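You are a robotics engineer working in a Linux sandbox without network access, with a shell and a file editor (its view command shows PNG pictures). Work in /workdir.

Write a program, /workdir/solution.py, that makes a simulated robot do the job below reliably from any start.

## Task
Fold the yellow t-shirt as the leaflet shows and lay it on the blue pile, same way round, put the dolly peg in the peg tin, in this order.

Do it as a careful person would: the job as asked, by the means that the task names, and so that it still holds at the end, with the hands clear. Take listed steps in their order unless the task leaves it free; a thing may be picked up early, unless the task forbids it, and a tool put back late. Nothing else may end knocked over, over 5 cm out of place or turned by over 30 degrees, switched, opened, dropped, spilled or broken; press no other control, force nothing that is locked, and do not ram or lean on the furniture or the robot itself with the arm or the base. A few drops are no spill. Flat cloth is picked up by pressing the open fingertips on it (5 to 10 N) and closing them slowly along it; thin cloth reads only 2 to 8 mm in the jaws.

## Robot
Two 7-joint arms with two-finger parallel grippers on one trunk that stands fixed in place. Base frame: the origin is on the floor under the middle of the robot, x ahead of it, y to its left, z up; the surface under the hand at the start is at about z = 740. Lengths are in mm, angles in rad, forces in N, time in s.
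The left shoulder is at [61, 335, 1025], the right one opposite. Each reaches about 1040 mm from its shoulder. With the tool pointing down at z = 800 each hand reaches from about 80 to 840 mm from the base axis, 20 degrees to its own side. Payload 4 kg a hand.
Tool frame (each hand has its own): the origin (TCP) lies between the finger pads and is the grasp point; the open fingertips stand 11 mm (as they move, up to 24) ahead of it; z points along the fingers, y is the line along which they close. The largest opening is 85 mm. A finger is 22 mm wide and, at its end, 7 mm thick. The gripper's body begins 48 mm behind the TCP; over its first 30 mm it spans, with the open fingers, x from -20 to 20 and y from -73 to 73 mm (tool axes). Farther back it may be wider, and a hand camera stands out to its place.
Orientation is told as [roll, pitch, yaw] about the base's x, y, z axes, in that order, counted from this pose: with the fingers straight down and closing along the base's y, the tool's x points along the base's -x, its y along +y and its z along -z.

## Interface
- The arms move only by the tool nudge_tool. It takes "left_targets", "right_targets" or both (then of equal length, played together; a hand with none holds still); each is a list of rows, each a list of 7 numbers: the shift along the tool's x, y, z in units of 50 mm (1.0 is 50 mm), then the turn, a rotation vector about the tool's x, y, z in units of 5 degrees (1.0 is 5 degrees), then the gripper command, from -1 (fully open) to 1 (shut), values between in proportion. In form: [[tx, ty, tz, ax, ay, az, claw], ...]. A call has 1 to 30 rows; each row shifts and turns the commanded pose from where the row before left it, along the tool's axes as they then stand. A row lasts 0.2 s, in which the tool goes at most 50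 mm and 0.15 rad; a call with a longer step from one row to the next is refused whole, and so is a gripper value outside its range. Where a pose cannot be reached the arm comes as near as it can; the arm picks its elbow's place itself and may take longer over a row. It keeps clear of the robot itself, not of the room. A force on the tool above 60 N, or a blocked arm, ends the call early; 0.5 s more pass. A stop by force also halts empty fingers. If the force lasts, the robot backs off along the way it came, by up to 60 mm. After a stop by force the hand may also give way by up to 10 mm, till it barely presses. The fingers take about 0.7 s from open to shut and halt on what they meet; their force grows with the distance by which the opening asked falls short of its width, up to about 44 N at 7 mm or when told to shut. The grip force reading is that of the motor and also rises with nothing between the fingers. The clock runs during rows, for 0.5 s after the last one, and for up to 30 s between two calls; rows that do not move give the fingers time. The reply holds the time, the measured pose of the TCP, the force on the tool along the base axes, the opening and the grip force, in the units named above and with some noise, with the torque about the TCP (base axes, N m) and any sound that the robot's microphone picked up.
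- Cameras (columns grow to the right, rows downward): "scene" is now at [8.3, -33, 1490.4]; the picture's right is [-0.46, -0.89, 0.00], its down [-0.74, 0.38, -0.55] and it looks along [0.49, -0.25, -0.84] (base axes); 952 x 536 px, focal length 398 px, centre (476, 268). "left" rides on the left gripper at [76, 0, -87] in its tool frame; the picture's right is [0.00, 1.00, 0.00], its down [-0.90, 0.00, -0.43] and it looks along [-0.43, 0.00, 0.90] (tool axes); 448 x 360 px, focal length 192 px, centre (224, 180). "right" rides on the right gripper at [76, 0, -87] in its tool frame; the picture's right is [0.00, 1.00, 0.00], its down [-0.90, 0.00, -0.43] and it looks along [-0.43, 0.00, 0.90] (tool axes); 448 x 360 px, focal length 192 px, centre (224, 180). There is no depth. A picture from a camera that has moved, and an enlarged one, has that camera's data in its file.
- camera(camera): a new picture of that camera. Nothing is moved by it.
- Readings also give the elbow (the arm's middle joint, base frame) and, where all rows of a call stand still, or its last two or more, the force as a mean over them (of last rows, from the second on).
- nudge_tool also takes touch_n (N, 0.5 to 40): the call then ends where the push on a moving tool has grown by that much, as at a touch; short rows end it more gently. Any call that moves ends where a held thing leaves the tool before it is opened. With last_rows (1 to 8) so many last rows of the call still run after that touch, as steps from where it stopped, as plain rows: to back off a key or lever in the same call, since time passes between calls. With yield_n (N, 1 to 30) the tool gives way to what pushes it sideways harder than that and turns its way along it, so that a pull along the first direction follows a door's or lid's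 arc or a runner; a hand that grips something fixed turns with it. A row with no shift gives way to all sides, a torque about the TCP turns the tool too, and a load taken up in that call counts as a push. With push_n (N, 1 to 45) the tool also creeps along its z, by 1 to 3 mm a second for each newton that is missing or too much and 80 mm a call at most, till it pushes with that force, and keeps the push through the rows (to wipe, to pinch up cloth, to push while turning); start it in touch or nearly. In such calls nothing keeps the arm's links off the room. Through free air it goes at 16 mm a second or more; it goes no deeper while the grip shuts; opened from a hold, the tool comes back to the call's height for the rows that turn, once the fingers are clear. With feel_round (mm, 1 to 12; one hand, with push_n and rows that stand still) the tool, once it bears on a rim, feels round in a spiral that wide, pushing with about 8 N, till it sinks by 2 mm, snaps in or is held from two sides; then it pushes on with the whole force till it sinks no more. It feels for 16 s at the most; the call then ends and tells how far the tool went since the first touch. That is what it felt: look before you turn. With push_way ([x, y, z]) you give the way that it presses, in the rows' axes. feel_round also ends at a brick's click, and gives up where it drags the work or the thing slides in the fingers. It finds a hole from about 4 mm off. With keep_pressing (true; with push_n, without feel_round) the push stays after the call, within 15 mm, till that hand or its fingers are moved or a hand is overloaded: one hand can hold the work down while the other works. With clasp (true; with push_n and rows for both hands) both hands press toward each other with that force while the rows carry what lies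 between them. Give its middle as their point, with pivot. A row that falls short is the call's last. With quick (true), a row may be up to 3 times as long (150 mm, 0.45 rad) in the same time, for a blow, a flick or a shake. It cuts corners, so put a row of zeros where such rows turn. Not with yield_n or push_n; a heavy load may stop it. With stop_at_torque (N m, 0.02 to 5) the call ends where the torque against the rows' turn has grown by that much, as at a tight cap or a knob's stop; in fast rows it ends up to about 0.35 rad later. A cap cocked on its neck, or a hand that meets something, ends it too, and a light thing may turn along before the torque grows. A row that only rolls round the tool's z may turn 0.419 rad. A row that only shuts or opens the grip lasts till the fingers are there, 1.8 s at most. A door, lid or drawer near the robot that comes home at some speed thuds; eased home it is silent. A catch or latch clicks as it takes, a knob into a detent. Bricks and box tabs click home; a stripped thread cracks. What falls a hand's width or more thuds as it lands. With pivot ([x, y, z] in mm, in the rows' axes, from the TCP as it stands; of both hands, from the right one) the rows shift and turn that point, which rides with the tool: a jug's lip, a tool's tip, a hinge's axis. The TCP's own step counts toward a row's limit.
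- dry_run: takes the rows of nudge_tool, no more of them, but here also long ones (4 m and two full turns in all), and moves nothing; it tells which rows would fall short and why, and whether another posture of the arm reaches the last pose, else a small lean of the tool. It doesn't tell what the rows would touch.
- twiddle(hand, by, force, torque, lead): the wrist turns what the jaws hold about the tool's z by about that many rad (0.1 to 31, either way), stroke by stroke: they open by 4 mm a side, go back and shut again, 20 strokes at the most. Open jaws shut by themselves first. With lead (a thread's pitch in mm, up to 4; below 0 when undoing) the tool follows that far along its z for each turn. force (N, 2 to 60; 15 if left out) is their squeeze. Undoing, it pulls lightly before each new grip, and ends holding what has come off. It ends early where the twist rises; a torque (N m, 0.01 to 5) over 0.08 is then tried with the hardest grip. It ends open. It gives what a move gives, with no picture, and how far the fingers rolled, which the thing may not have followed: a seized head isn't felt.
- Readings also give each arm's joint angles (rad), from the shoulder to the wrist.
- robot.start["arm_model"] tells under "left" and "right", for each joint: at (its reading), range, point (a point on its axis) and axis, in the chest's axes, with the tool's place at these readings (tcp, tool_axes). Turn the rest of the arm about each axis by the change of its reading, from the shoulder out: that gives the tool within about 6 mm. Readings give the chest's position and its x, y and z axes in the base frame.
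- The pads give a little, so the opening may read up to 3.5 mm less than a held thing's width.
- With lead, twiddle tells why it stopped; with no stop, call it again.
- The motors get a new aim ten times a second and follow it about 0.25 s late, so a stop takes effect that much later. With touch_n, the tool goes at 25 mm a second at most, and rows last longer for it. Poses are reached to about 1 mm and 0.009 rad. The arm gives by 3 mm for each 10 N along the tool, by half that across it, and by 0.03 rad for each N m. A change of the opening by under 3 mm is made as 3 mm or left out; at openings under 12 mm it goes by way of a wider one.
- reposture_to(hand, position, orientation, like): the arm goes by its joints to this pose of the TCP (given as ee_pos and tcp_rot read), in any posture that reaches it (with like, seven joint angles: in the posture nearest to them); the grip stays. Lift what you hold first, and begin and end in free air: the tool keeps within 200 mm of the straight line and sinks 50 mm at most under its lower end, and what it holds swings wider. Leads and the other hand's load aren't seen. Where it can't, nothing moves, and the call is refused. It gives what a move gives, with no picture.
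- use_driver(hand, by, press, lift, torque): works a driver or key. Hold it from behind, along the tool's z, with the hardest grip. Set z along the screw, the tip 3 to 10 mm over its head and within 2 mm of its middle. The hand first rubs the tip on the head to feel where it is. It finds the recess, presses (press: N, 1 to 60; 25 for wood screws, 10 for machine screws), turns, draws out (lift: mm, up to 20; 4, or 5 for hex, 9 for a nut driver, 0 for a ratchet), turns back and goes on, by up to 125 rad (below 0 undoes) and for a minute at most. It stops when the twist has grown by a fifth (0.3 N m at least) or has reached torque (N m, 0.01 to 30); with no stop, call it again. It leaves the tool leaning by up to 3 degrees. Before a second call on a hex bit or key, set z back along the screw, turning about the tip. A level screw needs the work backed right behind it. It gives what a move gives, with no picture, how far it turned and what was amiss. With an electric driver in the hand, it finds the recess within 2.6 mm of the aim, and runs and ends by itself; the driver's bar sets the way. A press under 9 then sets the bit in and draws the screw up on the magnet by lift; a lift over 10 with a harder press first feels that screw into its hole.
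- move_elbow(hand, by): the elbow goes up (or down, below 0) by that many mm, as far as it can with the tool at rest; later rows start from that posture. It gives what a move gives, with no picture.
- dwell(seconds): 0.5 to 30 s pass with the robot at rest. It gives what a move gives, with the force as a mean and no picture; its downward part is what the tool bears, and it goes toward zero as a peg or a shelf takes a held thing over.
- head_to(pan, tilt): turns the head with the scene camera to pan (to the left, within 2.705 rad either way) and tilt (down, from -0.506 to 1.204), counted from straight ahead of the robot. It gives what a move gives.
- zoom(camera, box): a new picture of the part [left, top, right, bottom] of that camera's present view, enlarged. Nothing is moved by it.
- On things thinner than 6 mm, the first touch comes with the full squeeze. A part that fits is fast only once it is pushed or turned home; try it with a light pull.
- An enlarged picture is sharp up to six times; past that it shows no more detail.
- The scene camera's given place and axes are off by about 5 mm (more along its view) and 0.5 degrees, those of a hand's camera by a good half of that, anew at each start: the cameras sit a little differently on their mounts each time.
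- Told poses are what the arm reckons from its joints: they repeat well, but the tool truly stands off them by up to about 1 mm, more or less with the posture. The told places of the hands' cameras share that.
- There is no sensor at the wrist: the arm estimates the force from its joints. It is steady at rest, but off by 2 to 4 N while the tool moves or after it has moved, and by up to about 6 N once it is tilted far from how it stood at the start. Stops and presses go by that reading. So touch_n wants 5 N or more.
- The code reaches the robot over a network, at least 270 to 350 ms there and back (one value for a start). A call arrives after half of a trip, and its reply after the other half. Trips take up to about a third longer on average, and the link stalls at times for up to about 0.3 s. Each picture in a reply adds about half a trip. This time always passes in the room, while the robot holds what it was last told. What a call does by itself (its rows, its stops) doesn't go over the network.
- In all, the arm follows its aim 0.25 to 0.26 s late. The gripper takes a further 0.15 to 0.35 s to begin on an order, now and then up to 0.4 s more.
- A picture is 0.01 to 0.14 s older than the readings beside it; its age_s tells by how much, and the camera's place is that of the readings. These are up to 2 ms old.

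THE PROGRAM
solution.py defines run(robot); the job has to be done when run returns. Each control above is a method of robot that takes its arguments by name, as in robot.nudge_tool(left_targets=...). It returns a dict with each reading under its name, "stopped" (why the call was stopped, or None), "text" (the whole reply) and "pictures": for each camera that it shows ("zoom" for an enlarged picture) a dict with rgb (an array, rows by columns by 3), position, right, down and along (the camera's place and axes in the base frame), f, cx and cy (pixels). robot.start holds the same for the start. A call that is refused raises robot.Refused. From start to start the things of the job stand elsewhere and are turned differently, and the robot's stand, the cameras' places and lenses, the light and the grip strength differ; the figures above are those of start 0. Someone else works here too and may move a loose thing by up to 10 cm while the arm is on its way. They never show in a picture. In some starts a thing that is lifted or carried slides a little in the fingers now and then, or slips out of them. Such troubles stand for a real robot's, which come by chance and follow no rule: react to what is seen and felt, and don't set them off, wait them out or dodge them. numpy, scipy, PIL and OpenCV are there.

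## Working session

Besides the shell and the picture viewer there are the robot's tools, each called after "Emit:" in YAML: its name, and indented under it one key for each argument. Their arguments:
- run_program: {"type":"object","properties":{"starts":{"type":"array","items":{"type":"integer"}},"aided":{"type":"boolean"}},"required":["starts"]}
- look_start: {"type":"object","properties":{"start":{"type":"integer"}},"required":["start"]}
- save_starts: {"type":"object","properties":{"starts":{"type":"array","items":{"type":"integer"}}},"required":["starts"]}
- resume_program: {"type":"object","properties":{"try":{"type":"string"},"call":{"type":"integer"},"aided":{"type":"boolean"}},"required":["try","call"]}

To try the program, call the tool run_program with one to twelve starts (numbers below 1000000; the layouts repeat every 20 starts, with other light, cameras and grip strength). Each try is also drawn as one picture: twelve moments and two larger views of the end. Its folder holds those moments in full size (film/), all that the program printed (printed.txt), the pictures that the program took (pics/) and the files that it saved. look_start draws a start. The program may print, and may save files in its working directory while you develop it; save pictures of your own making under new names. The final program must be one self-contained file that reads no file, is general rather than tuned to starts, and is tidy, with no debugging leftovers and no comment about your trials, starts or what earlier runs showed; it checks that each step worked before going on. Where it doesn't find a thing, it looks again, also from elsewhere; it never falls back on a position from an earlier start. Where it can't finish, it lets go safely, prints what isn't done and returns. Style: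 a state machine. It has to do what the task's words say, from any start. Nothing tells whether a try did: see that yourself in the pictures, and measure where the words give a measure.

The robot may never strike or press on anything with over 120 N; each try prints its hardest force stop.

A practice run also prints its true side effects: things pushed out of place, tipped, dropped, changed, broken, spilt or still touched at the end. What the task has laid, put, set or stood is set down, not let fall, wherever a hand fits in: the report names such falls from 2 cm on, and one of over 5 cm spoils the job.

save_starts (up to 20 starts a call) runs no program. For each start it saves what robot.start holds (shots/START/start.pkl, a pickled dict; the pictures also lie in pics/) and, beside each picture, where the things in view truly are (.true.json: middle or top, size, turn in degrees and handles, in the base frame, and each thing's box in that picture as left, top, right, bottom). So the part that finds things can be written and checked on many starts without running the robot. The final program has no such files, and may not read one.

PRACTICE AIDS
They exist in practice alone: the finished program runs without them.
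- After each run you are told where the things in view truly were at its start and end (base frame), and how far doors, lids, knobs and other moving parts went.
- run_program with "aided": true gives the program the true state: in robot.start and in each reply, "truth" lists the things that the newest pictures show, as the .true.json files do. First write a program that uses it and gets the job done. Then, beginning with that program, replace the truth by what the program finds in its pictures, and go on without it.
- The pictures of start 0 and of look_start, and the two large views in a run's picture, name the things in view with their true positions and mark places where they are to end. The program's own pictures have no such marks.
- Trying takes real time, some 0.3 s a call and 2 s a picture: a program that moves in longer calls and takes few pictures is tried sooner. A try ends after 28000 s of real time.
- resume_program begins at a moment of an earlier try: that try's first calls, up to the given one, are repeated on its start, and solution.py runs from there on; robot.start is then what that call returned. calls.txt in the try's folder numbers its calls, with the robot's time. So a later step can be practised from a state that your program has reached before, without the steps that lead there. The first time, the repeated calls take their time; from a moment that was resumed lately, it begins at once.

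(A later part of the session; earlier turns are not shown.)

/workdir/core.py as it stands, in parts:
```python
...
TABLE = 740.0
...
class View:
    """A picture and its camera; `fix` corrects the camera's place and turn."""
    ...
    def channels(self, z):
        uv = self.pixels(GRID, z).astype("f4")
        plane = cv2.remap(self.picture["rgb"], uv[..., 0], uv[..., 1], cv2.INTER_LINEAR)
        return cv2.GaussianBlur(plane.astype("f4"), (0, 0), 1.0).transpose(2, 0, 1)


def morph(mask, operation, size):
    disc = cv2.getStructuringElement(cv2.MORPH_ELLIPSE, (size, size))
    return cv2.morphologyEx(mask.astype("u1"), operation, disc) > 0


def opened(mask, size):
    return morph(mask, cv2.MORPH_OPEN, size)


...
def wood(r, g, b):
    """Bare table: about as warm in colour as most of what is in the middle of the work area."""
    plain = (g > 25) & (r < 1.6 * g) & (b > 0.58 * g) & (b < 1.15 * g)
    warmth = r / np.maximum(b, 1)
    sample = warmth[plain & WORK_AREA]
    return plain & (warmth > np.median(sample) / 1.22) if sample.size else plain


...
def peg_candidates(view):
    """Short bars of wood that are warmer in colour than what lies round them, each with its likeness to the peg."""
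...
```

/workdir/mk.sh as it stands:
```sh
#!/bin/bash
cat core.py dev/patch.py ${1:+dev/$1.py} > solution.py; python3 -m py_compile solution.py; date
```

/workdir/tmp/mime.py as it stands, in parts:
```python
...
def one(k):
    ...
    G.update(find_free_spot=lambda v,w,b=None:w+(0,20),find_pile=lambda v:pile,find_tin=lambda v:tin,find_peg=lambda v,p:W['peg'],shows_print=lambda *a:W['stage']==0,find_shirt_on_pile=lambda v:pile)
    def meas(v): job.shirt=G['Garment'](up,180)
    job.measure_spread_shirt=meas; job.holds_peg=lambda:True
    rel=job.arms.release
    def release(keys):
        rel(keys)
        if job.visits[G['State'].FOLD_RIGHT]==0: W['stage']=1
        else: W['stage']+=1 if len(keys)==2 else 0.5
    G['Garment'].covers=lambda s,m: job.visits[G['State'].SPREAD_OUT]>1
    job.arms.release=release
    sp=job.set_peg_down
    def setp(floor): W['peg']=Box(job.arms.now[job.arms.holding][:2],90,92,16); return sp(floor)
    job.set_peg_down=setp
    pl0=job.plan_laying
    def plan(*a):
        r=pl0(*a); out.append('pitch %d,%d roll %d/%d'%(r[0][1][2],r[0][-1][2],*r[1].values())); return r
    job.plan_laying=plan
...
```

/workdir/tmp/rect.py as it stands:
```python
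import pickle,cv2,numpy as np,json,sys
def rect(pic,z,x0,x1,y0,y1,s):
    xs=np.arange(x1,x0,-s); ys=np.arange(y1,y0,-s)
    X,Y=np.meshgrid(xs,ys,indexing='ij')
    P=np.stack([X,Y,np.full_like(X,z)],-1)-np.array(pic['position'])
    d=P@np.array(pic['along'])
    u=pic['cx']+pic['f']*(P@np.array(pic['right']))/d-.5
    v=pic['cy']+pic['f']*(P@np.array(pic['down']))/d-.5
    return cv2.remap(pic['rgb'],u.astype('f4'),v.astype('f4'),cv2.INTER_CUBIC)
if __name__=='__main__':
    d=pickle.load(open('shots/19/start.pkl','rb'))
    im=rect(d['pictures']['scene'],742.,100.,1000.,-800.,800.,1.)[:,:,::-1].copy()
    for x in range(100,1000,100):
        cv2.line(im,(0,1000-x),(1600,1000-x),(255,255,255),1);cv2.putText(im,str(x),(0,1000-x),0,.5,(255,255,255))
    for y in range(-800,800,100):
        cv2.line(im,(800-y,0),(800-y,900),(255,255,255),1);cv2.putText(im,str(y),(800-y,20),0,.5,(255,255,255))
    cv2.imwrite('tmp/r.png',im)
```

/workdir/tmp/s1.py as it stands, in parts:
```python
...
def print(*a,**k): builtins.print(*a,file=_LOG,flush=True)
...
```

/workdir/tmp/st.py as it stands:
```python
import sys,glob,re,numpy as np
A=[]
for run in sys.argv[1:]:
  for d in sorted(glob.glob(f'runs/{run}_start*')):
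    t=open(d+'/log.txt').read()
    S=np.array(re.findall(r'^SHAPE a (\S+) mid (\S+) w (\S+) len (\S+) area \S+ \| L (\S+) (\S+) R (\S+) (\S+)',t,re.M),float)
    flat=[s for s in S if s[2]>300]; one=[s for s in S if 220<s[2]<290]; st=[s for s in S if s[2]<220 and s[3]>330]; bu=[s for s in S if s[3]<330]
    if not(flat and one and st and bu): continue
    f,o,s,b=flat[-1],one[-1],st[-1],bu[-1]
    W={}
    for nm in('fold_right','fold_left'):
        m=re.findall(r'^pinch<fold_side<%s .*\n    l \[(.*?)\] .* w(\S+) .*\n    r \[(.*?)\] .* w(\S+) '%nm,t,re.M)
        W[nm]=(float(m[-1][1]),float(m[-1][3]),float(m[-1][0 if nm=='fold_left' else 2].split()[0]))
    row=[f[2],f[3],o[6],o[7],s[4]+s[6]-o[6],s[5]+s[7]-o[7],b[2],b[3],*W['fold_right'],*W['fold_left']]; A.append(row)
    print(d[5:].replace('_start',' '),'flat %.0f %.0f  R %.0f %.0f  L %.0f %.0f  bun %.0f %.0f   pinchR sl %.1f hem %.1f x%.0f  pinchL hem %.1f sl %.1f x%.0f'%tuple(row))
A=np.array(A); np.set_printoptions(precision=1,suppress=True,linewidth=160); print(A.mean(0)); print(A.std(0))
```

View /workdir/tmp/a.png

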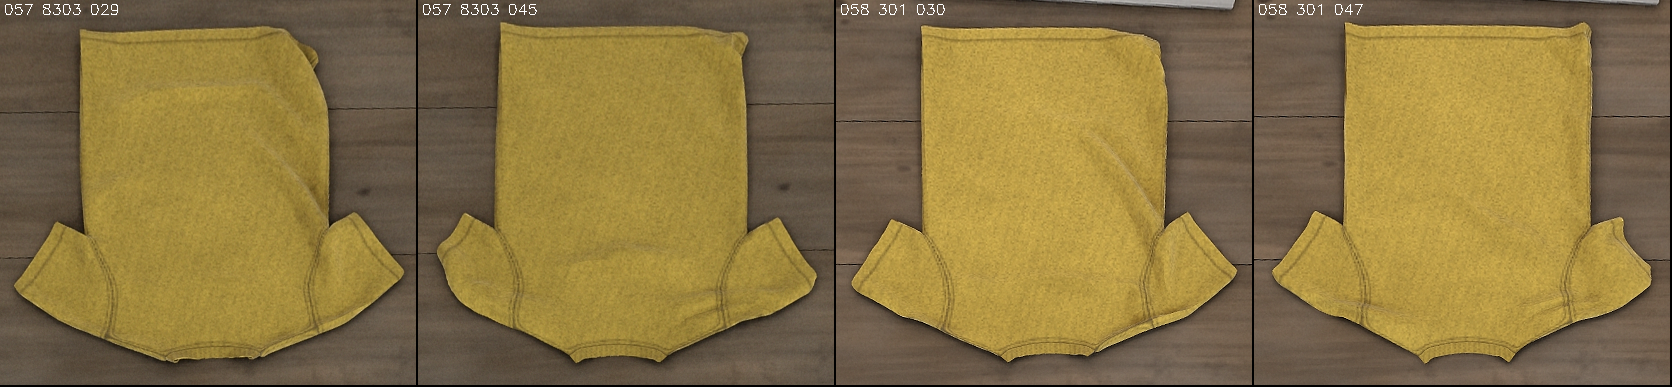

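```bash
cd /workdir && python3 tmp/top.py 054 1900 1.3 i=-4,-3 200 203 210 214 215; cat tmp/hm.py | head -40
```

```text
# height maps from scans
import sys,glob,pickle,cv2,numpy as np
sys.path.insert(0,'/workdir'); import core as C
def height(f):
    c,z0,V=pickle.load(open(f,'rb')); V=[C.View(p,'right') for p in V]
    G=np.stack(np.mgrid[150:-150:-1,135:-135:-1],-1)+np.array(c); zs=np.arange(-4,56,1.); sc=[];ye=[]
    B=lambda a,s:cv2.GaussianBlur(a,(0,0),s)
    for z in zs:
        I=[];M=[]
        for v in V:
            uv=v.pixels(G,z0+z).astype('f4'); im=cv2.remap(v.picture['rgb'].astype('f4'),uv[...,0],uv[...,1],cv2.INTER_LINEAR)
            r,g,b=im.transpose(2,0,1); M.append(((r>1.4*b)&(r>50)).astype('f4')); g=np.log(r+g+10); g=B(g,.8)-B(g,4); I.append(g/np.sqrt(B(g*g,4)+1e-5))
        n=sum(I[i]*I[j]*M[i]*M[j] for i in range(5) for j in range(i)); w=sum(M[i]*M[j] for i in range(5) for j in range(i))
        sc.append(B(n,5)/(B(w,5)+2))
    sc=np.array(sc); k=sc.argmax(0); H=cv2.medianBlur(zs[k].astype('f4'),5); q=sc.max(0)
    v=V[0]; P=np.concatenate([G,(z0+H)[...,None]],-1); qq=(P-v.place)@v.axes; uv=(v.centre+v.picture['f']*qq[...,:2]/qq[...,2:]).astype('f4')
    im=cv2.remap(v.picture['rgb'],uv[...,0],uv[...,1],cv2.INTER_LINEAR); r,g,b=im.astype('f4').transpose(2,0,1)
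    m=C.opened((r>1.7*b)&(r>50)&(r<1.45*g),5); n,L,st,_=cv2.connectedComponentsWithStats(m.astype('u1')); m=L==1+st[1:,4].argmax(); m=C.morph(m,cv2.MORPH_ERODE,13)&(q>0.25)
    return H,m,im,q
if __name__=='__main__':
    ims=[]
    for f in [x for a in sys.argv[1:] for x in sorted(glob.glob(f'runs/{a}*/scan*.pkl'))]:
        H,m,im,q=height(f); p=np.percentile(H[m],[5,25,50,75,95,99.7]); print(f[5:],'pct',p,'up %.0f'%(p[-1]-p[2]),'q %.2f'%np.median(q[m]))
        col=cv2.applyColorMap(np.clip(H*255/45,0,255).astype('u1'),cv2.COLORMAP_JET)*m[...,None]
        o=np.vstack([im[...,::-1],col]).copy(); cv2.putText(o,f.split('start')[1][:-4],(3,14),0,.5,(255,255,255),1); ims.append(cv2.resize(o,None,fx=.8,fy=.8,interpolation=cv2.INTER_AREA))
    while len(ims)>8 and len(ims)%8: ims.append(ims[0]*0)
    cv2.imwrite('tmp/a.png',np.vstack([np.hstack(ims[i:i+8]) for i in range(0,len(ims),8)])[::1])
```

View /workdir/tmp/a.png

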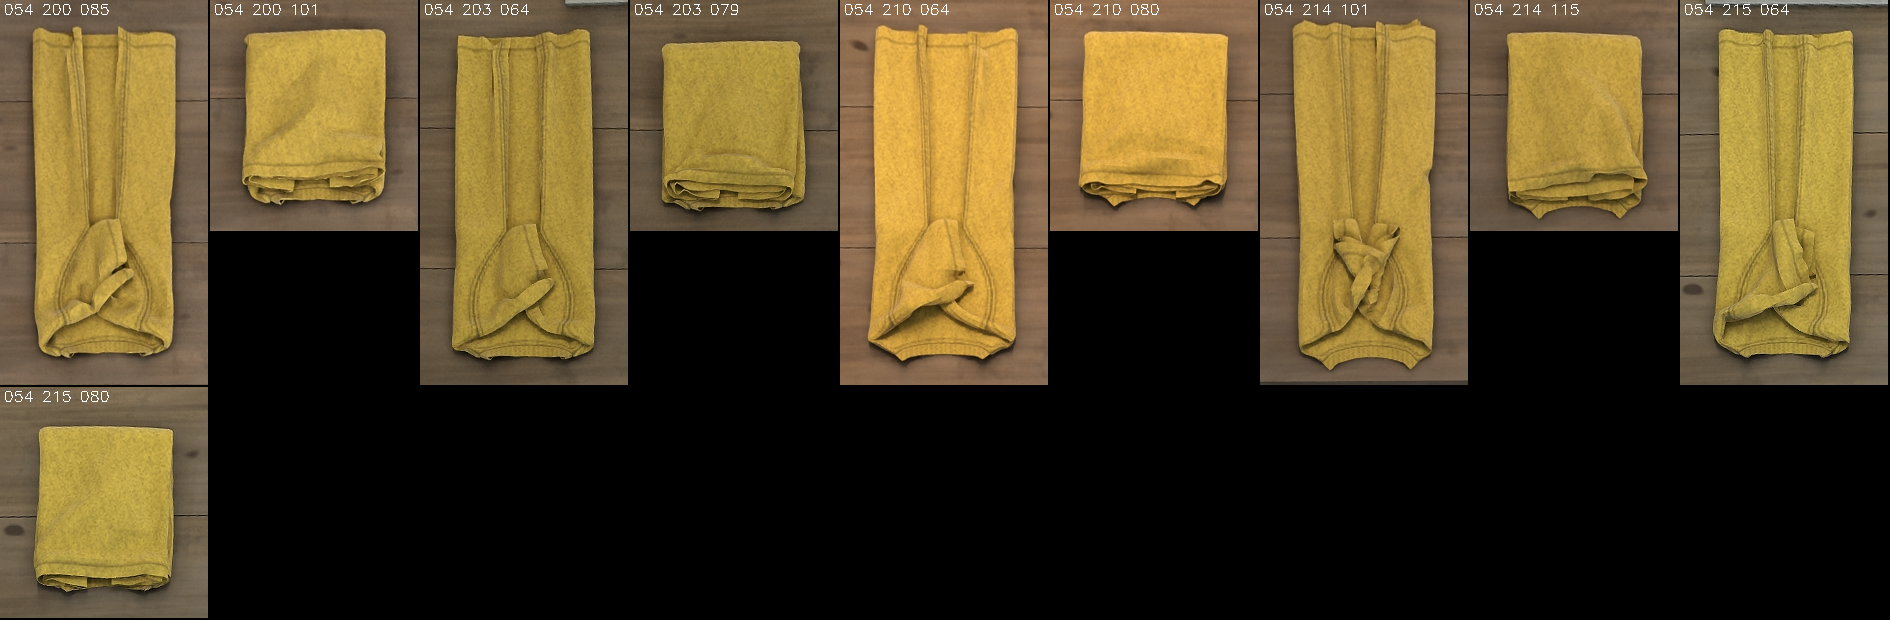

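```bash
cd /workdir && sed -i "s/G\['Garment'\].covers=lambda s,m: job.visits\[G\['State'\].SPREAD_OUT\]>1/G['Garment'].corner_gap=lambda s,m: 30/" tmp/mime.py; ./mk.sh; python3 tmp/mime.py | grep -c "\[pitch [0-9,-]* roll [0-9/]*\]$"; cp core.py old/core_059.py; awk 'length>120' core.py
```

```text
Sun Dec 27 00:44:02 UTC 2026
20
```

Emit:
run_program:
  starts: [243,253,261,257,247,258,245,249,252,246,256,251]
  aided: true

```text
start 243: the program ran to its end; ended at 329 s after 137 calls; force stops 0; side effects: none; picture: runs/059_start243/film.png
truly, at the start (base frame, mm): yellow t-shirt middle [578.0, -29.0, 742.0], its own corners (two of the hem, then the upper outer ends) [[349.0, 140.0, 742.0], [345.0, -193.0, 742.0], [690.0, -283.0, 743.0], [696.0, 222.0, 743.0]], the middle of its top edge [781.0, -32.0, 742.0], 100% lying open; dolly peg middle [383.0, 363.0, 748.0], turned -163.0 degrees; peg tin top [665.0, -500.0, 744.0], turned -90.0 degrees; folded blue t-shirt middle [459.0, -515.0, 771.0], turned -86.0 degrees; folded blue t-shirt middle [460.0, -509.0, 750.0], turned -88.0 degrees; peg tin middle [665.0, -500.0, 757.0], turned -90.0 degrees; leaflet middle [918.0, -258.0, 873.0], turned -88.0 degrees
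truly, at the end (base frame, mm): yellow t-shirt middle [445.0, -517.0, 793.0], its own corners (two of the hem, then the upper outer ends) [[538.0, -457.0, 787.0], [536.0, -566.0, 785.0], [483.0, -464.0, 796.0], [472.0, -550.0, 790.0]], the middle of its top edge [561.0, -511.0, 783.0], 27% lying open; dolly peg middle [665.0, -499.0, 752.0], turned 90.0 degrees; peg tin top [665.0, -500.0, 744.0], turned -90.0 degrees; folded blue t-shirt middle [459.0, -515.0, 771.0], turned -86.0 degrees; folded blue t-shirt middle [460.0, -509.0, 750.0], turned -88.0 degrees; peg tin middle [665.0, -500.0, 757.0], turned -90.0 degrees

start 253: the program ran to its end; ended at 364 s after 157 calls; force stops 0; side effects: none; picture: runs/059_start253/film.png
truly, at the start (base frame, mm): yellow t-shirt middle [440.0, 63.0, 742.0], its own corners (two of the hem, then the upper outer ends) [[195.0, 209.0, 742.0], [224.0, -123.0, 742.0], [576.0, -178.0, 743.0], [532.0, 325.0, 743.0]], the middle of its top edge [642.0, 81.0, 742.0], 100% lying open; dolly peg middle [304.0, 363.0, 748.0], turned 109.0 degrees; peg tin top [565.0, -350.0, 744.0], turned -90.0 degrees; folded blue t-shirt middle [366.0, -313.0, 771.0], turned -75.0 degrees; peg tin middle [565.0, -350.0, 757.0], turned -90.0 degrees; folded blue t-shirt middle [364.0, -305.0, 750.0], turned -77.0 degrees; leaflet middle [819.0, 61.0, 873.0], turned -89.0 degrees
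truly, at the end (base frame, mm): yellow t-shirt middle [349.0, -316.0, 794.0], its own corners (two of the hem, then the upper outer ends) [[422.0, -243.0, 786.0], [443.0, -339.0, 789.0], [356.0, -260.0, 795.0], [396.0, -349.0, 791.0]], the middle of its top edge [459.0, -290.0, 783.0], 27% lying open; dolly peg middle [564.0, -349.0, 752.0], turned 90.0 degrees; peg tin top [565.0, -350.0, 744.0], turned -90.0 degrees; folded blue t-shirt middle [365.0, -313.0, 771.0], turned -75.0 degrees; folded blue t-shirt middle [364.0, -305.0, 750.0], turned -77.0 degrees; peg tin middle [565.0, -350.0, 757.0], turned -90.0 degrees

start 261: the program ran to its end; ended at 325 s after 137 calls; force stops 0; side effects: none; picture: runs/059_start261/film.png
truly, at the start (base frame, mm): yellow t-shirt middle [472.0, 58.0, 742.0], its own corners (two of the hem, then the upper outer ends) [[228.0, 205.0, 742.0], [255.0, -127.0, 742.0], [607.0, -184.0, 743.0], [565.0, 319.0, 743.0]], the middle of its top edge [674.0, 75.0, 742.0], 100% lying open; dolly peg middle [427.0, 313.0, 748.0], turned -19.0 degrees; peg tin top [565.0, -400.0, 744.0], turned -90.0 degrees; peg tin middle [565.0, -400.0, 757.0], turned -90.0 degrees; folded blue t-shirt middle [383.0, -426.0, 771.0], turned -89.0 degrees; folded blue t-shirt middle [382.0, -423.0, 750.0], turned -92.0 degrees; leaflet middle [805.0, -50.0, 873.0], turned -93.0 degrees
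truly, at the end (base frame, mm): yellow t-shirt middle [363.0, -426.0, 793.0], its own corners (two of the hem, then the upper outer ends) [[460.0, -380.0, 787.0], [448.0, -456.0, 794.0], [407.0, -389.0, 795.0], [389.0, -455.0, 790.0]], the middle of its top edge [475.0, -437.0, 783.0], 28% lying open; dolly peg middle [566.0, -402.0, 752.0], turned -90.0 degrees; peg tin top [565.0, -400.0, 744.0], turned -90.0 degrees; folded blue t-shirt middle [383.0, -426.0, 771.0], turned -89.0 degrees; folded blue t-shirt middle [382.0, -423.0, 750.0], turned -92.0 degrees; peg tin middle [565.0, -400.0, 757.0], turned -90.0 degrees

start 257: the program ran to its end; ended at 349 s after 137 calls; force stops 0; side effects: none; picture: runs/059_start257/film.png
truly, at the start (base frame, mm): yellow t-shirt middle [420.0, 73.0, 742.0], its own corners (two of the hem, then the upper outer ends) [[189.0, 240.0, 742.0], [188.0, -93.0, 742.0], [534.0, -180.0, 743.0], [536.0, 325.0, 743.0]], the middle of its top edge [623.0, 72.0, 742.0], 100% lying open; dolly peg middle [327.0, 361.0, 748.0], turned 110.0 degrees; peg tin top [565.0, -350.0, 744.0], turned -90.0 degrees; peg tin middle [565.0, -350.0, 757.0], turned -90.0 degrees; folded blue t-shirt middle [352.0, -393.0, 771.0], turned -94.0 degrees; folded blue t-shirt middle [350.0, -394.0, 750.0], turned -97.0 degrees; leaflet middle [824.0, 8.0, 873.0], turned -88.0 degrees
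truly, at the end (base frame, mm): yellow t-shirt middle [336.0, -391.0, 793.0], its own corners (two of the hem, then the upper outer ends) [[420.0, -365.0, 788.0], [397.0, -432.0, 794.0], [385.0, -353.0, 795.0], [373.0, -435.0, 794.0]], the middle of its top edge [454.0, -406.0, 783.0], 28% lying open; dolly peg middle [566.0, -350.0, 752.0], turned 90.0 degrees; peg tin top [565.0, -350.0, 744.0], turned -90.0 degrees; folded blue t-shirt middle [352.0, -393.0, 771.0], turned -94.0 degrees; folded blue t-shirt middle [350.0, -394.0, 750.0], turned -97.0 degrees; peg tin middle [565.0, -350.0, 757.0], turned -90.0 degrees

start 247: the program ran to its end; ended at 342 s after 138 calls; force stops 0; side effects: none; picture: runs/059_start247/film.png
truly, at the start (base frame, mm): yellow t-shirt middle [530.0, 24.0, 742.0], its own corners (two of the hem, then the upper outer ends) [[307.0, 202.0, 742.0], [291.0, -131.0, 742.0], [633.0, -233.0, 743.0], [657.0, 271.0, 743.0]], the middle of its top edge [733.0, 15.0, 742.0], 100% lying open; dolly peg middle [452.0, 417.0, 748.0], turned 168.0 degrees; peg tin top [615.0, -400.0, 744.0], turned -90.0 degrees; folded blue t-shirt middle [388.0, -339.0, 771.0], turned -93.0 degrees; folded blue t-shirt middle [386.0, -339.0, 750.0], turned -96.0 degrees; peg tin middle [615.0, -400.0, 757.0], turned -90.0 degrees
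truly, at the end (base frame, mm): yellow t-shirt middle [373.0, -336.0, 793.0], its own corners (two of the hem, then the upper outer ends) [[452.0, -299.0, 792.0], [450.0, -365.0, 788.0], [397.0, -294.0, 795.0], [400.0, -378.0, 790.0]], the middle of its top edge [487.0, -342.0, 783.0], 27% lying open; dolly peg middle [615.0, -400.0, 752.0], turned 90.0 degrees; peg tin top [615.0, -400.0, 744.0], turned -90.0 degrees; folded blue t-shirt middle [388.0, -339.0, 771.0], turned -93.0 degrees; folded blue t-shirt middle [386.0, -339.0, 750.0], turned -96.0 degrees; peg tin middle [615.0, -400.0, 757.0], turned -90.0 degrees

start 258: the program ran to its end; ended at 349 s after 137 calls; force stops 0; side effects: none; picture: runs/059_start258/film.png
truly, at the start (base frame, mm): yellow t-shirt middle [497.0, -7.0, 742.0], its own corners (two of the hem, then the upper outer ends) [[266.0, 159.0, 742.0], [266.0, -174.0, 742.0], [612.0, -260.0, 743.0], [612.0, 245.0, 743.0]], the middle of its top edge [700.0, -7.0, 742.0], 100% lying open; dolly peg middle [459.0, 395.0, 748.0], turned -46.0 degrees; peg tin top [615.0, -400.0, 744.0], turned -90.0 degrees; folded blue t-shirt middle [380.0, -356.0, 771.0], turned -90.0 degrees; folded blue t-shirt middle [379.0, -354.0, 750.0], turned -93.0 degrees; peg tin middle [615.0, -400.0, 757.0], turned -90.0 degrees
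truly, at the end (base frame, mm): yellow t-shirt middle [360.0, -353.0, 793.0], its own corners (two of the hem, then the upper outer ends) [[452.0, -322.0, 788.0], [438.0, -406.0, 787.0], [389.0, -303.0, 795.0], [362.0, -386.0, 794.0]], the middle of its top edge [480.0, -356.0, 783.0], 28% lying open; dolly peg middle [614.0, -401.0, 752.0], turned -90.0 degrees; peg tin top [615.0, -400.0, 744.0], turned -90.0 degrees; folded blue t-shirt middle [380.0, -356.0, 771.0], turned -90.0 degrees; folded blue t-shirt middle [379.0, -354.0, 750.0], turned -93.0 degrees; peg tin middle [615.0, -400.0, 757.0], turned -90.0 degrees

start 245: the program ran to its end; ended at 366 s after 156 calls; force stops 0; side effects: none; picture: runs/059_start245/film.png
truly, at the start (base frame, mm): yellow t-shirt middle [533.0, -109.0, 742.0], its own corners (two of the hem, then the upper outer ends) [[300.0, 55.0, 742.0], [303.0, -278.0, 742.0], [650.0, -360.0, 743.0], [645.0, 145.0, 743.0]], the middle of its top edge [736.0, -107.0, 742.0], 100% lying open; dolly peg middle [392.0, 236.0, 748.0], turned -58.0 degrees; peg tin top [615.0, -500.0, 744.0], turned -90.0 degrees; folded blue t-shirt middle [406.0, -457.0, 771.0], turned -104.0 degrees; folded blue t-shirt middle [404.0, -455.0, 750.0], turned -107.0 degrees; peg tin middle [615.0, -500.0, 757.0], turned -90.0 degrees; leaflet middle [849.0, -171.0, 873.0], turned -94.0 degrees
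truly, at the end (base frame, mm): yellow t-shirt middle [396.0, -447.0, 794.0], its own corners (two of the hem, then the upper outer ends) [[517.0, -407.0, 790.0], [477.0, -510.0, 787.0], [404.0, -430.0, 791.0], [404.0, -500.0, 791.0]], the middle of its top edge [505.0, -464.0, 783.0], 27% lying open; dolly peg middle [615.0, -498.0, 752.0], turned -90.0 degrees; peg tin top [615.0, -500.0, 744.0], turned -90.0 degrees; folded blue t-shirt middle [406.0, -457.0, 771.0], turned -104.0 degrees; folded blue t-shirt middle [404.0, -455.0, 750.0], turned -107.0 degrees; peg tin middle [615.0, -500.0, 757.0], turned -90.0 degrees

start 249: the program ran to its end; ended at 367 s after 156 calls; force stops 0; side effects: none; picture: runs/059_start249/film.png
truly, at the start (base frame, mm): yellow t-shirt middle [483.0, 53.0, 742.0], its own corners (two of the hem, then the upper outer ends) [[255.0, 224.0, 742.0], [248.0, -109.0, 742.0], [592.0, -202.0, 743.0], [603.0, 302.0, 743.0]], the middle of its top edge [686.0, 48.0, 742.0], 100% lying open; dolly peg middle [285.0, 287.0, 748.0], turned -123.0 degrees; peg tin top [615.0, -400.0, 744.0], turned -90.0 degrees; folded blue t-shirt middle [402.0, -415.0, 771.0], turned -100.0 degrees; peg tin middle [615.0, -400.0, 757.0], turned -90.0 degrees; folded blue t-shirt middle [401.0, -417.0, 750.0], turned -102.0 degrees; leaflet middle [869.0, -146.0, 873.0], turned -86.0 degrees
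truly, at the end (base frame, mm): yellow t-shirt middle [387.0, -412.0, 793.0], its own corners (two of the hem, then the upper outer ends) [[486.0, -385.0, 786.0], [467.0, -495.0, 789.0], [444.0, -381.0, 805.0], [408.0, -469.0, 791.0]], the middle of its top edge [500.0, -434.0, 783.0], 28% lying open; dolly peg middle [614.0, -400.0, 752.0], turned -90.0 degrees; peg tin top [615.0, -400.0, 744.0], turned -90.0 degrees; folded blue t-shirt middle [402.0, -415.0, 771.0], turned -100.0 degrees; folded blue t-shirt middle [401.0, -417.0, 750.0], turned -102.0 degrees; peg tin middle [615.0, -400.0, 757.0], turned -90.0 degrees

start 252: the program ran to its end; ended at 347 s after 137 calls; force stops 0; side effects: none; picture: runs/059_start252/film.png
truly, at the start (base frame, mm): yellow t-shirt middle [436.0, -6.0, 742.0], its own corners (two of the hem, then the upper outer ends) [[206.0, 163.0, 742.0], [203.0, -170.0, 742.0], [548.0, -260.0, 743.0], [554.0, 245.0, 743.0]], the middle of its top edge [639.0, -8.0, 742.0], 100% lying open; dolly peg middle [317.0, 403.0, 748.0], turned 119.0 degrees; peg tin top [565.0, -400.0, 744.0], turned -90.0 degrees; folded blue t-shirt middle [334.0, -346.0, 771.0], turned -88.0 degrees; peg tin middle [565.0, -400.0, 757.0], turned -90.0 degrees; folded blue t-shirt middle [333.0, -342.0, 750.0], turned -90.0 degrees; leaflet middle [808.0, -13.0, 873.0], turned -89.0 degrees
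truly, at the end (base frame, mm): yellow t-shirt middle [318.0, -348.0, 794.0], its own corners (two of the hem, then the upper outer ends) [[407.0, -300.0, 787.0], [376.0, -381.0, 796.0], [340.0, -304.0, 795.0], [351.0, -381.0, 790.0]], the middle of its top edge [434.0, -347.0, 783.0], 28% lying open; dolly peg middle [567.0, -399.0, 752.0], turned 88.0 degrees; peg tin top [565.0, -400.0, 744.0], turned -90.0 degrees; folded blue t-shirt middle [334.0, -346.0, 771.0], turned -88.0 degrees; folded blue t-shirt middle [333.0, -342.0, 750.0], turned -90.0 degrees; peg tin middle [565.0, -400.0, 757.0], turned -90.0 degrees

start 246: the program ran to its end; ended at 569 s after 281 calls; force stops 0; side effects: none; picture: runs/059_start246/film.png
truly, at the start (base frame, mm): yellow t-shirt middle [469.0, 37.0, 742.0], its own corners (two of the hem, then the upper outer ends) [[238.0, 204.0, 742.0], [237.0, -129.0, 742.0], [583.0, -216.0, 743.0], [585.0, 289.0, 743.0]], the middle of its top edge [672.0, 36.0, 742.0], 100% lying open; dolly peg middle [292.0, 329.0, 748.0], turned -128.0 degrees; peg tin top [565.0, -350.0, 744.0], turned -90.0 degrees; folded blue t-shirt middle [339.0, -274.0, 771.0], turned -93.0 degrees; folded blue t-shirt middle [337.0, -273.0, 750.0], turned -95.0 degrees; peg tin middle [565.0, -350.0, 757.0], turned -90.0 degrees
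truly, at the end (base frame, mm): yellow t-shirt middle [320.0, -275.0, 794.0], its own corners (two of the hem, then the upper outer ends) [[417.0, -230.0, 786.0], [373.0, -305.0, 799.0], [364.0, -230.0, 800.0], [350.0, -315.0, 791.0]], the middle of its top edge [429.0, -282.0, 783.0], 27% lying open; dolly peg middle [468.0, 94.0, 748.0], turned -90.0 degrees; peg tin top [565.0, -350.0, 744.0], turned -90.0 degrees; folded blue t-shirt middle [339.0, -274.0, 771.0], turned -93.0 degrees; peg tin middle [565.0, -350.0, 757.0], turned -90.0 degrees; folded blue t-shirt middle [337.0, -273.0, 750.0], turned -95.0 degrees

start 256: the program ran to its end; ended at 361 s after 156 calls; force stops 0; side effects: none; picture: runs/059_start256/film.png
truly, at the start (base frame, mm): yellow t-shirt middle [458.0, -29.0, 742.0], its own corners (two of the hem, then the upper outer ends) [[220.0, 128.0, 742.0], [234.0, -205.0, 742.0], [583.0, -276.0, 743.0], [562.0, 228.0, 743.0]], the middle of its top edge [661.0, -21.0, 742.0], 100% lying open; dolly peg middle [391.0, 320.0, 748.0], turned 38.0 degrees; peg tin top [565.0, -450.0, 744.0], turned -90.0 degrees; folded blue t-shirt middle [366.0, -467.0, 771.0], turned -101.0 degrees; folded blue t-shirt middle [365.0, -467.0, 750.0], turned -104.0 degrees; peg tin middle [565.0, -450.0, 757.0], turned -90.0 degrees
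truly, at the end (base frame, mm): yellow t-shirt middle [347.0, -461.0, 793.0], its own corners (two of the hem, then the upper outer ends) [[446.0, -445.0, 786.0], [429.0, -516.0, 787.0], [395.0, -420.0, 796.0], [360.0, -505.0, 792.0]], the middle of its top edge [460.0, -483.0, 783.0], 27% lying open; dolly peg middle [564.0, -450.0, 752.0], turned 90.0 degrees; peg tin top [565.0, -450.0, 744.0], turned -90.0 degrees; folded blue t-shirt middle [366.0, -467.0, 771.0], turned -101.0 degrees; folded blue t-shirt middle [365.0, -467.0, 750.0], turned -104.0 degrees; peg tin middle [565.0, -450.0, 757.0], turned -90.0 degrees

start 251: the program ran to its end; ended at 363 s after 156 calls; force stops 0; side effects: none; picture: runs/059_start251/film.png
truly, at the start (base frame, mm): yellow t-shirt middle [555.0, -24.0, 742.0], its own corners (two of the hem, then the upper outer ends) [[299.0, 102.0, 742.0], [354.0, -226.0, 742.0], [709.0, -254.0, 743.0], [627.0, 243.0, 743.0]], the middle of its top edge [755.0, 9.0, 742.0], 100% lying open; dolly peg middle [468.0, 286.0, 748.0], turned -115.0 degrees; peg tin top [665.0, -450.0, 744.0], turned -90.0 degrees; folded blue t-shirt middle [473.0, -412.0, 771.0], turned -78.0 degrees; folded blue t-shirt middle [472.0, -403.0, 750.0], turned -81.0 degrees; peg tin middle [665.0, -450.0, 757.0], turned -90.0 degrees
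truly, at the end (base frame, mm): yellow t-shirt middle [462.0, -414.0, 793.0], its own corners (two of the hem, then the upper outer ends) [[529.0, -353.0, 789.0], [532.0, -443.0, 792.0], [490.0, -370.0, 794.0], [520.0, -440.0, 793.0]], the middle of its top edge [586.0, -398.0, 782.0], 29% lying open; dolly peg middle [664.0, -442.0, 752.0], turned -90.0 degrees; peg tin top [665.0, -450.0, 744.0], turned -90.0 degrees; folded blue t-shirt middle [473.0, -412.0, 771.0], turned -78.0 degrees; folded blue t-shirt middle [472.0, -403.0, 750.0], turned -81.0 degrees; peg tin middle [665.0, -450.0, 757.0], turned -90.0 degrees
```

```bash
cd /workdir; python3 tmp/ev.py 059; python3 tmp/st.py 059 | tail -2; python3 tmp/hm.py 059
```

```text
243 flat 327,436 strip L81,92 R95,92 bun 178x228 | -112,-84 88,-90 89,96 -109,82 neck 102,-3 top 814
245 flat 327,430 strip L77,92 R91,92 bun 179x224 | -109,-73 97,-70 89,102 -109,83 neck 97,17 top 814
246 flat 332,437 strip L84,94 R94,93 bun 182x223 | -113,-84 85,-100 92,75 -116,80 neck 90,-3 top 814
       4 x Could not put the peg in the tin: the peg is not under the hand
       4 x SEARCH with_hands_raised
       4 x SEARCH with_head_turned
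       4 x SEARCH with_hand_cameras
       1 x Could not find the peg: the peg is not to be seen
       1 x Not done: put the peg in the tin
247 flat 327,444 strip L89,89 R83,88 bun 173x230 | -114,-79 97,-88 96,90 -110,84 neck 99,2 top 815
249 flat 331,434 strip L86,93 R91,94 bun 181x229 | -110,-84 90,-98 97,85 -110,87 neck 98,-1 top 812
251 flat 329,442 strip L83,90 R89,91 bun 179x237 | -112,-79 102,-98 109,80 -104,88 neck 113,-9 top 813
252 flat 326,428 strip L96,90 R85,89 bun 180x218 | -109,-82 87,-93 97,85 -113,80 neck 99,-4 top 814
253 flat 328,443 strip L83,89 R89,89 bun 174x229 | -115,-79 89,-89 95,85 -114,79 neck 95,-1 top 814
256 flat 331,435 strip L85,87 R88,88 bun 174x227 | -117,-77 89,-85 89,91 -117,78 neck 95,2 top 814
257 flat 326,429 strip L92,92 R84,90 bun 177x228 | -110,-83 82,-97 102,84 -112,85 neck 102,-5 top 814
258 flat 326,438 strip L92,93 R89,93 bun 184x231 | -117,-82 94,-89 101,79 -114,90 neck 100,0 top 814
261 flat 331,441 strip L93,88 R86,88 bun 179x224 | -123,-78 90,-89 89,86 -114,84 neck 91,-12 top 813
[328.5 436.5  88.8  92.5  86.7  88.8 178.3 227.3   2.9   2.7 672.4   3.    2.8 677.6]
[ 2.1  5.2  3.5  3.1  2.6  2.   3.2  4.6  0.2  0.6 38.7  0.8  0.2 38.5]
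059_start243/scan0.pkl pct [ 4. 17. 20. 23. 28. 32.] up 12 q 0.49
059_start245/scan0.pkl pct [ 1. 16. 19. 22. 27. 37.] up 18 q 0.35
059_start246/scan0.pkl pct [-1.  8. 14. 17. 22. 24.] up 10 q 0.38
059_start247/scan0.pkl pct [ 5. 19. 23. 26. 28. 31.] up 8 q 0.55
059_start249/scan0.pkl pct [ 2. 17. 20. 24. 28. 33.] up 13 q 0.54
059_start251/scan0.pkl pct [ 8. 21. 25. 29. 32. 38.] up 13 q 0.57
059_start252/scan0.pkl pct [ 5. 19. 23. 26. 30. 40.] up 17 q 0.54
059_start253/scan0.pkl pct [-2. 14. 19. 21. 24. 29.] up 10 q 0.54
059_start256/scan0.pkl pct [ 4. 19. 23. 25. 28. 32.] up 9 q 0.55
059_start257/scan0.pkl pct [ 8. 20. 26. 28. 31. 35.] up 9 q 0.52
059_start258/scan0.pkl pct [ 2. 16. 21. 24. 27. 38.] up 17 q 0.55
059_start261/scan0.pkl pct [ 9. 17. 20. 23. 26. 29.] up 9 q 0.49
```

View /workdir/tmp/a.png

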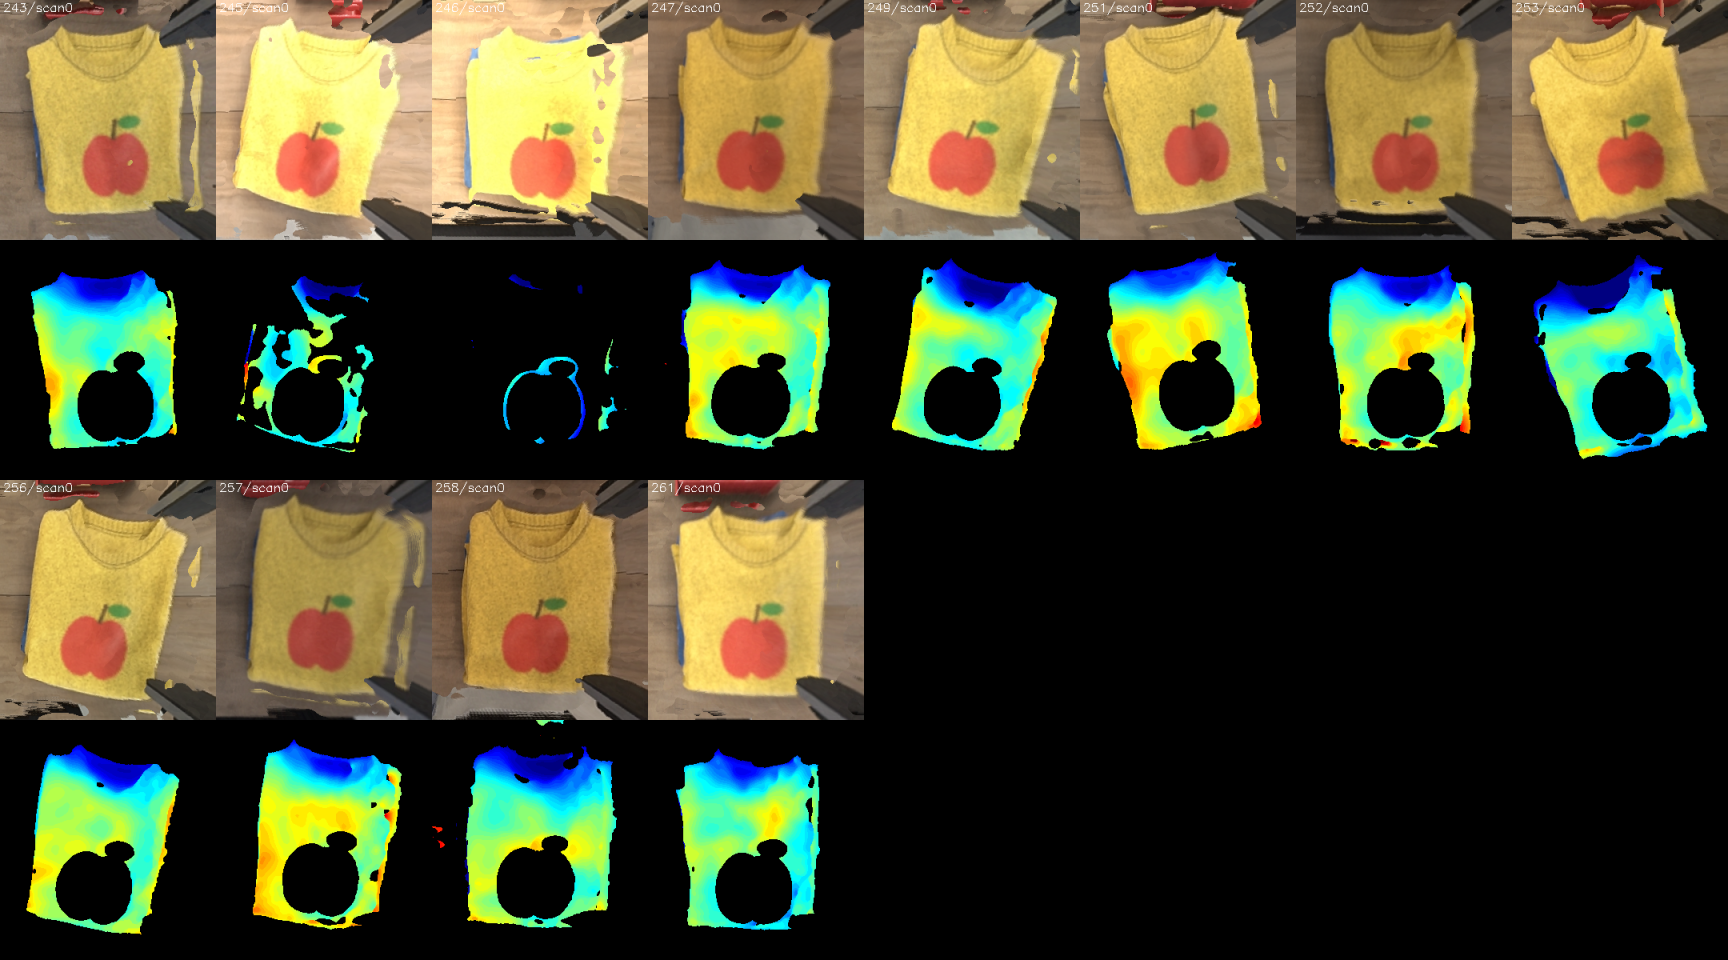

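```bash
cd /workdir && python3 - <<'E'
import glob,cv2,numpy as np
fs=sorted(glob.glob('runs/059_start246/pics/*right.png')); print([f.split('/')[-1][:3] for f in fs])
L=sorted(glob.glob('runs/059_start246/pics/*left.png')); print([f.split('/')[-1][:3] for f in L])
g=fs[1:4]+L[1:2]+L[3:4]
ims=[cv2.imread(f) for f in g[:4]]
cv2.imwrite('tmp/a.png',np.hstack(ims))
E
cat tmp/pegset.py
```

```text
['000', '033', '158', '160', '184', '189', '191', '214', '216', '218', '224', '226', '249', '254', '256', '258', '260', '262', '264', '287', '289', '291', '303', '305', '307', '309', '311']
['000', '011', '032', '143', '177', '179', '181', '207', '209', '211', '242', '244', '246', '280', '282', '284']
import sys,glob,re,json,pickle,runpy,numpy as np,cv2,os
from multiprocessing import Pool
cv2.setNumThreads(1)
G=runpy.run_path('/workdir/core.py'); globals().update({k:v for k,v in G.items() if k[0]!='_'})
def load(f):
    p=json.load(open(f[:-4]+'.json')); p['rgb']=cv2.imread(f)[:,:,::-1].copy(); return p
def items(runs):
    out=[]
    for run in runs:
        for d in sorted(glob.glob(f'/workdir/runs/{run}_start*')):
            k=int(d.split('start')[1]); T=json.load(open(f'/workdir/shots/{k%20}/pics/000_scene.true.json'))['things']
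            P=[t['centre'] for t in T if t['name']=='dolly peg']+[eval(x)['centre'] for x in re.findall(r"TRUTH (\{'name': 'dolly.*)",open(d+'/log.txt').read())]
            P=np.unique(np.array(P),axis=0)
            out+=[(f,P) for f in sorted(glob.glob(d+'/pics/*.png')) if 'zoom' not in f]
    return out
def cands(a):
    f,P=a; C=peg_candidates(View(load(f),'x')); T=[c for c in C if np.linalg.norm(P[:,:2]-c[1].centre,axis=1).min()<25]
    return f[14:],max([c[0] for c in T],default=0),max([(c[0],*c[1].centre) for c in C if not any(c is t for t in T)],default=(0,))
if __name__=='__main__':
    with Pool(os.cpu_count()) as p: R=p.map(cands,items(sys.argv[1:]),4)
    np.set_printoptions(precision=2,suppress=True,linewidth=150)
    for cam in('scene','left','right'):
        A=np.array([t for f,t,_ in R if cam in f and t]); print(cam,len(A),np.percentile(A,[0,1,3,10,50,100]))
    print([(f,round(t,2)) for f,t,_ in sorted(R,key=lambda r:r[1]) if 0<t<.24][:20])
    for f,t,c in sorted(R,key=lambda r:-r[2][0])[:8]: print(f,round(t,2),np.array(c))
```

View /workdir/tmp/a.png

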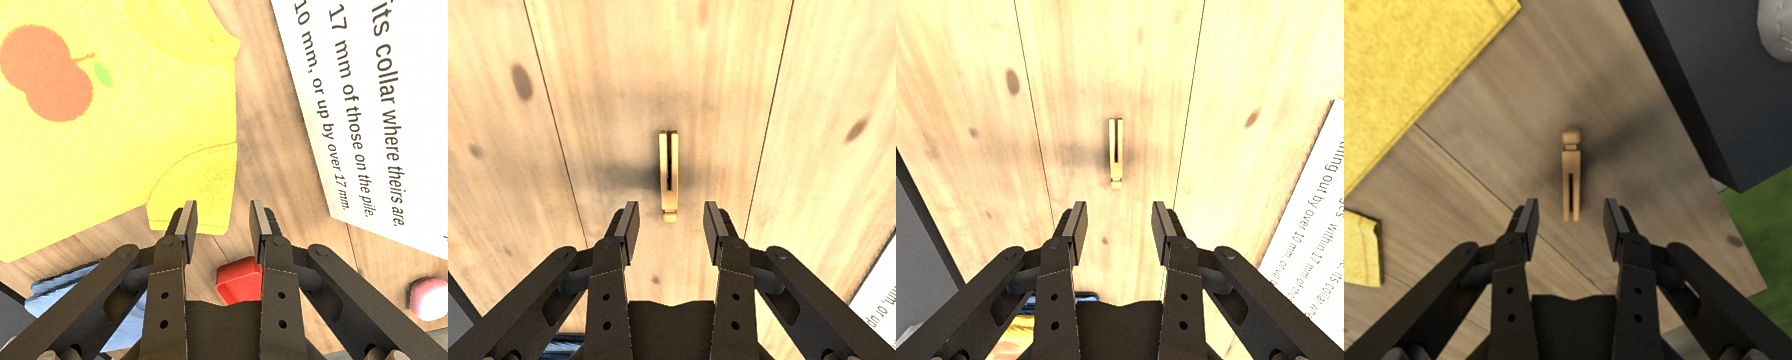

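```bash
cd /workdir && ls shots | wc -l; cat > tmp/br.py <<'E'
import sys,glob,json,cv2,numpy as np
sys.path.insert(0,'/workdir')
from core import *
from multiprocessing import Pool
cv2.setNumThreads(1)
def load(f):
    p=json.load(open(f[:-4]+'.json')); p['rgb']=cv2.imread(f)[...,::-1].copy(); return p
def one(d):
    o=[]
    for cam,k in(('scene',1),('left',1),('right',1)):
        fs=sorted(glob.glob(d+f'/pics/*{cam}.png'))
        if len(fs)<=k: o.append(np.nan); continue
        r,g,b=cv2.imread(fs[k])[...,::-1].astype('f4').transpose(2,0,1); m=opened((g>1.3*b)&(r>0.95*g)&(r<1.4*g)&(g>40),7)
        o.append(np.median(b[m]) if m.sum()>500 else np.nan); o.append(np.median(r[m]) if m.sum()>500 else np.nan)
    return d,o
if __name__=='__main__':
    D=[d for d in sorted(glob.glob('runs/0*')) if d[5:8] in('013','015','020','021','022','023','024','025','026','027','054','055','059')]
    with Pool(4) as p: R=[r for r in p.map(one,D) if len(r[1])==6]
    A=np.array([r[1] for r in R]); print(len(A)); print(np.nanpercentile(A,[0,2,10,50,90,98,100],axis=0))
    for c in(0,2,4): print([(R[i][0][5:],A[i,c]) for i in np.argsort(-np.nan_to_num(A[:,c]))[:5]])
E
python3 tmp/br.py; python3 - <<'E'
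import sys,glob,json,cv2,numpy as np
sys.path.insert(0,'/workdir')
from core import *
def load(f):
    p=json.load(open(f[:-4]+'.json')); p['rgb']=cv2.imread(f)[...,::-1].copy(); return p
rows=[]
for n in('158','160'):
    v=View(load(f'runs/059_start246/pics/{n}_right.png'),'right'); r,g,b=v.channels(TABLE+12); print(peg_candidates(v))
    table=wood(r,g,b); shirt = morph(opened((b < 0.58 * g) & (r < 1.45 * g), 19), cv2.MORPH_DILATE, 11); ims=[np.dstack([b,g,r]),np.dstack([table*255,shirt*255,0*r])]
    for warmth in (r - b, 255 * (r - b) / (r + b + 20),255-b):
        warmth = np.clip(warmth, 0, 255) * (r < 1.65 * g)
        usual = np.maximum(cv2.medianBlur(warmth.astype("u1"), 61), max(0.9 * np.median(warmth[table]), 1)); c=warmth/usual-1
        ims.append(np.dstack([(c>.2)*255,(c>.33)*255,(c>.5)*255]))
    i,j=368,944
    rows.append(np.hstack([cv2.resize(x[i-80:i+80,j-80:j+80].astype('u1'),None,fx=2,fy=2) for x in ims]))
cv2.imwrite('tmp/a.png',np.vstack(rows))
E
```

```text
20
145
[[ 56.   115.    50.   105.    45.   132.  ]
 [ 58.   122.4   60.88 125.64  56.   147.88]
 [ 66.   158.8   65.   151.4   65.4  171.4 ]
 [ 82.   210.    82.   205.    82.   209.  ]
 [102.2  244.    99.   239.6  101.   241.  ]
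 [123.48 252.   108.   252.   125.72 254.12]
 [135.   255.   129.   255.   139.   255.  ]]
[('020_start85', np.float32(135.0)), ('059_start261', np.float32(130.0)), ('023_start129', np.float32(127.0)), ('013_start54', np.float32(123.0)), ('027_start11307', np.float32(121.0))]
[('023_start121', np.float32(129.0)), ('027_start11307', np.float32(109.0)), ('027_start7317', np.float32(108.0)), ('059_start256', np.float32(108.0)), ('059_start261', np.float32(105.0))]
[('059_start246', np.float32(139.0)), ('020_start85', np.float32(136.0)), ('027_start11307', np.float32(131.0)), ('059_start245', np.float32(125.0)), ('055_start236', np.float32(115.0))]
[(np.float64(0.08986256774028183), Box(centre=array([ 344.51498413, -112.57235718]), angle=56.72511291503906, length=93.76799774169922, width=31.37792205810547)), (np.float64(0.0208498477930475), Box(centre=array([ 615.73907471, -164.54589844]), angle=87.87889862060547, length=74.61550903320312, width=25.42700958251953)), (np.float64(0.10825669903932872), Box(centre=array([ 343.32351685, -111.7940979 ]), angle=59.03623962402344, length=90.208251953125, width=30.18375015258789)), (np.float64(0.1084672135771589), Box(centre=array([ 342.76919556, -114.84616089]), angle=56.3099365234375, length=79.8768310546875, width=28.289709091186523))]
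[(np.float64(0.031883610100681525), Box(centre=array([ 723.13433838, -361.96673584]), angle=89.19306945800781, length=105.86273956298828, width=27.138153076171875)), (np.float64(0.0784701114505898), Box(centre=array([ 202.48364258, -396.6618042 ]), angle=-0.8069305419921875, length=88.72359466552734, width=28.51829719543457)), (np.float64(0.09130944407328953), Box(centre=array([ 724.06567383, -367.20147705]), angle=84.42780303955078, length=93.94422149658203, width=16.67691993713379)), (np.float64(0.03859939816222513), Box(centre=array([334.02566528, -71.04321289]), angle=67.55724334716797, length=78.05990600585938, width=28.571735382080078)), (np.float64(0.038183623672121615), Box(centre=array([696.5, -54.5]), angle=-90.0, length=107.0, width=21.0)), (np.float64(0.07668128440282347), Box(centre=array([449.06619263, -73.00817871]), angle=-88.91907572746277, length=74.0811538696289, width=16.92151641845703)), (np.float64(0.014132137853437095), Box(centre=array([ 524.75146484, -192.41801453]), angle=1.8778774738311768, length=72.35456848144531, width=31.065275192260742)), (np.float64(0.2150694043415869), Box(centre=array([411.05886841, -31.76470947]), angle=75.96376037597656, length=101.8649673461914, width=16.97749137878418)), (np.float64(0.05129617939332356), Box(centre=array([ 214.64608765, -401.64221191]), angle=11.481990814208984, length=82.1964340209961, width=26.78121566772461))]
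```

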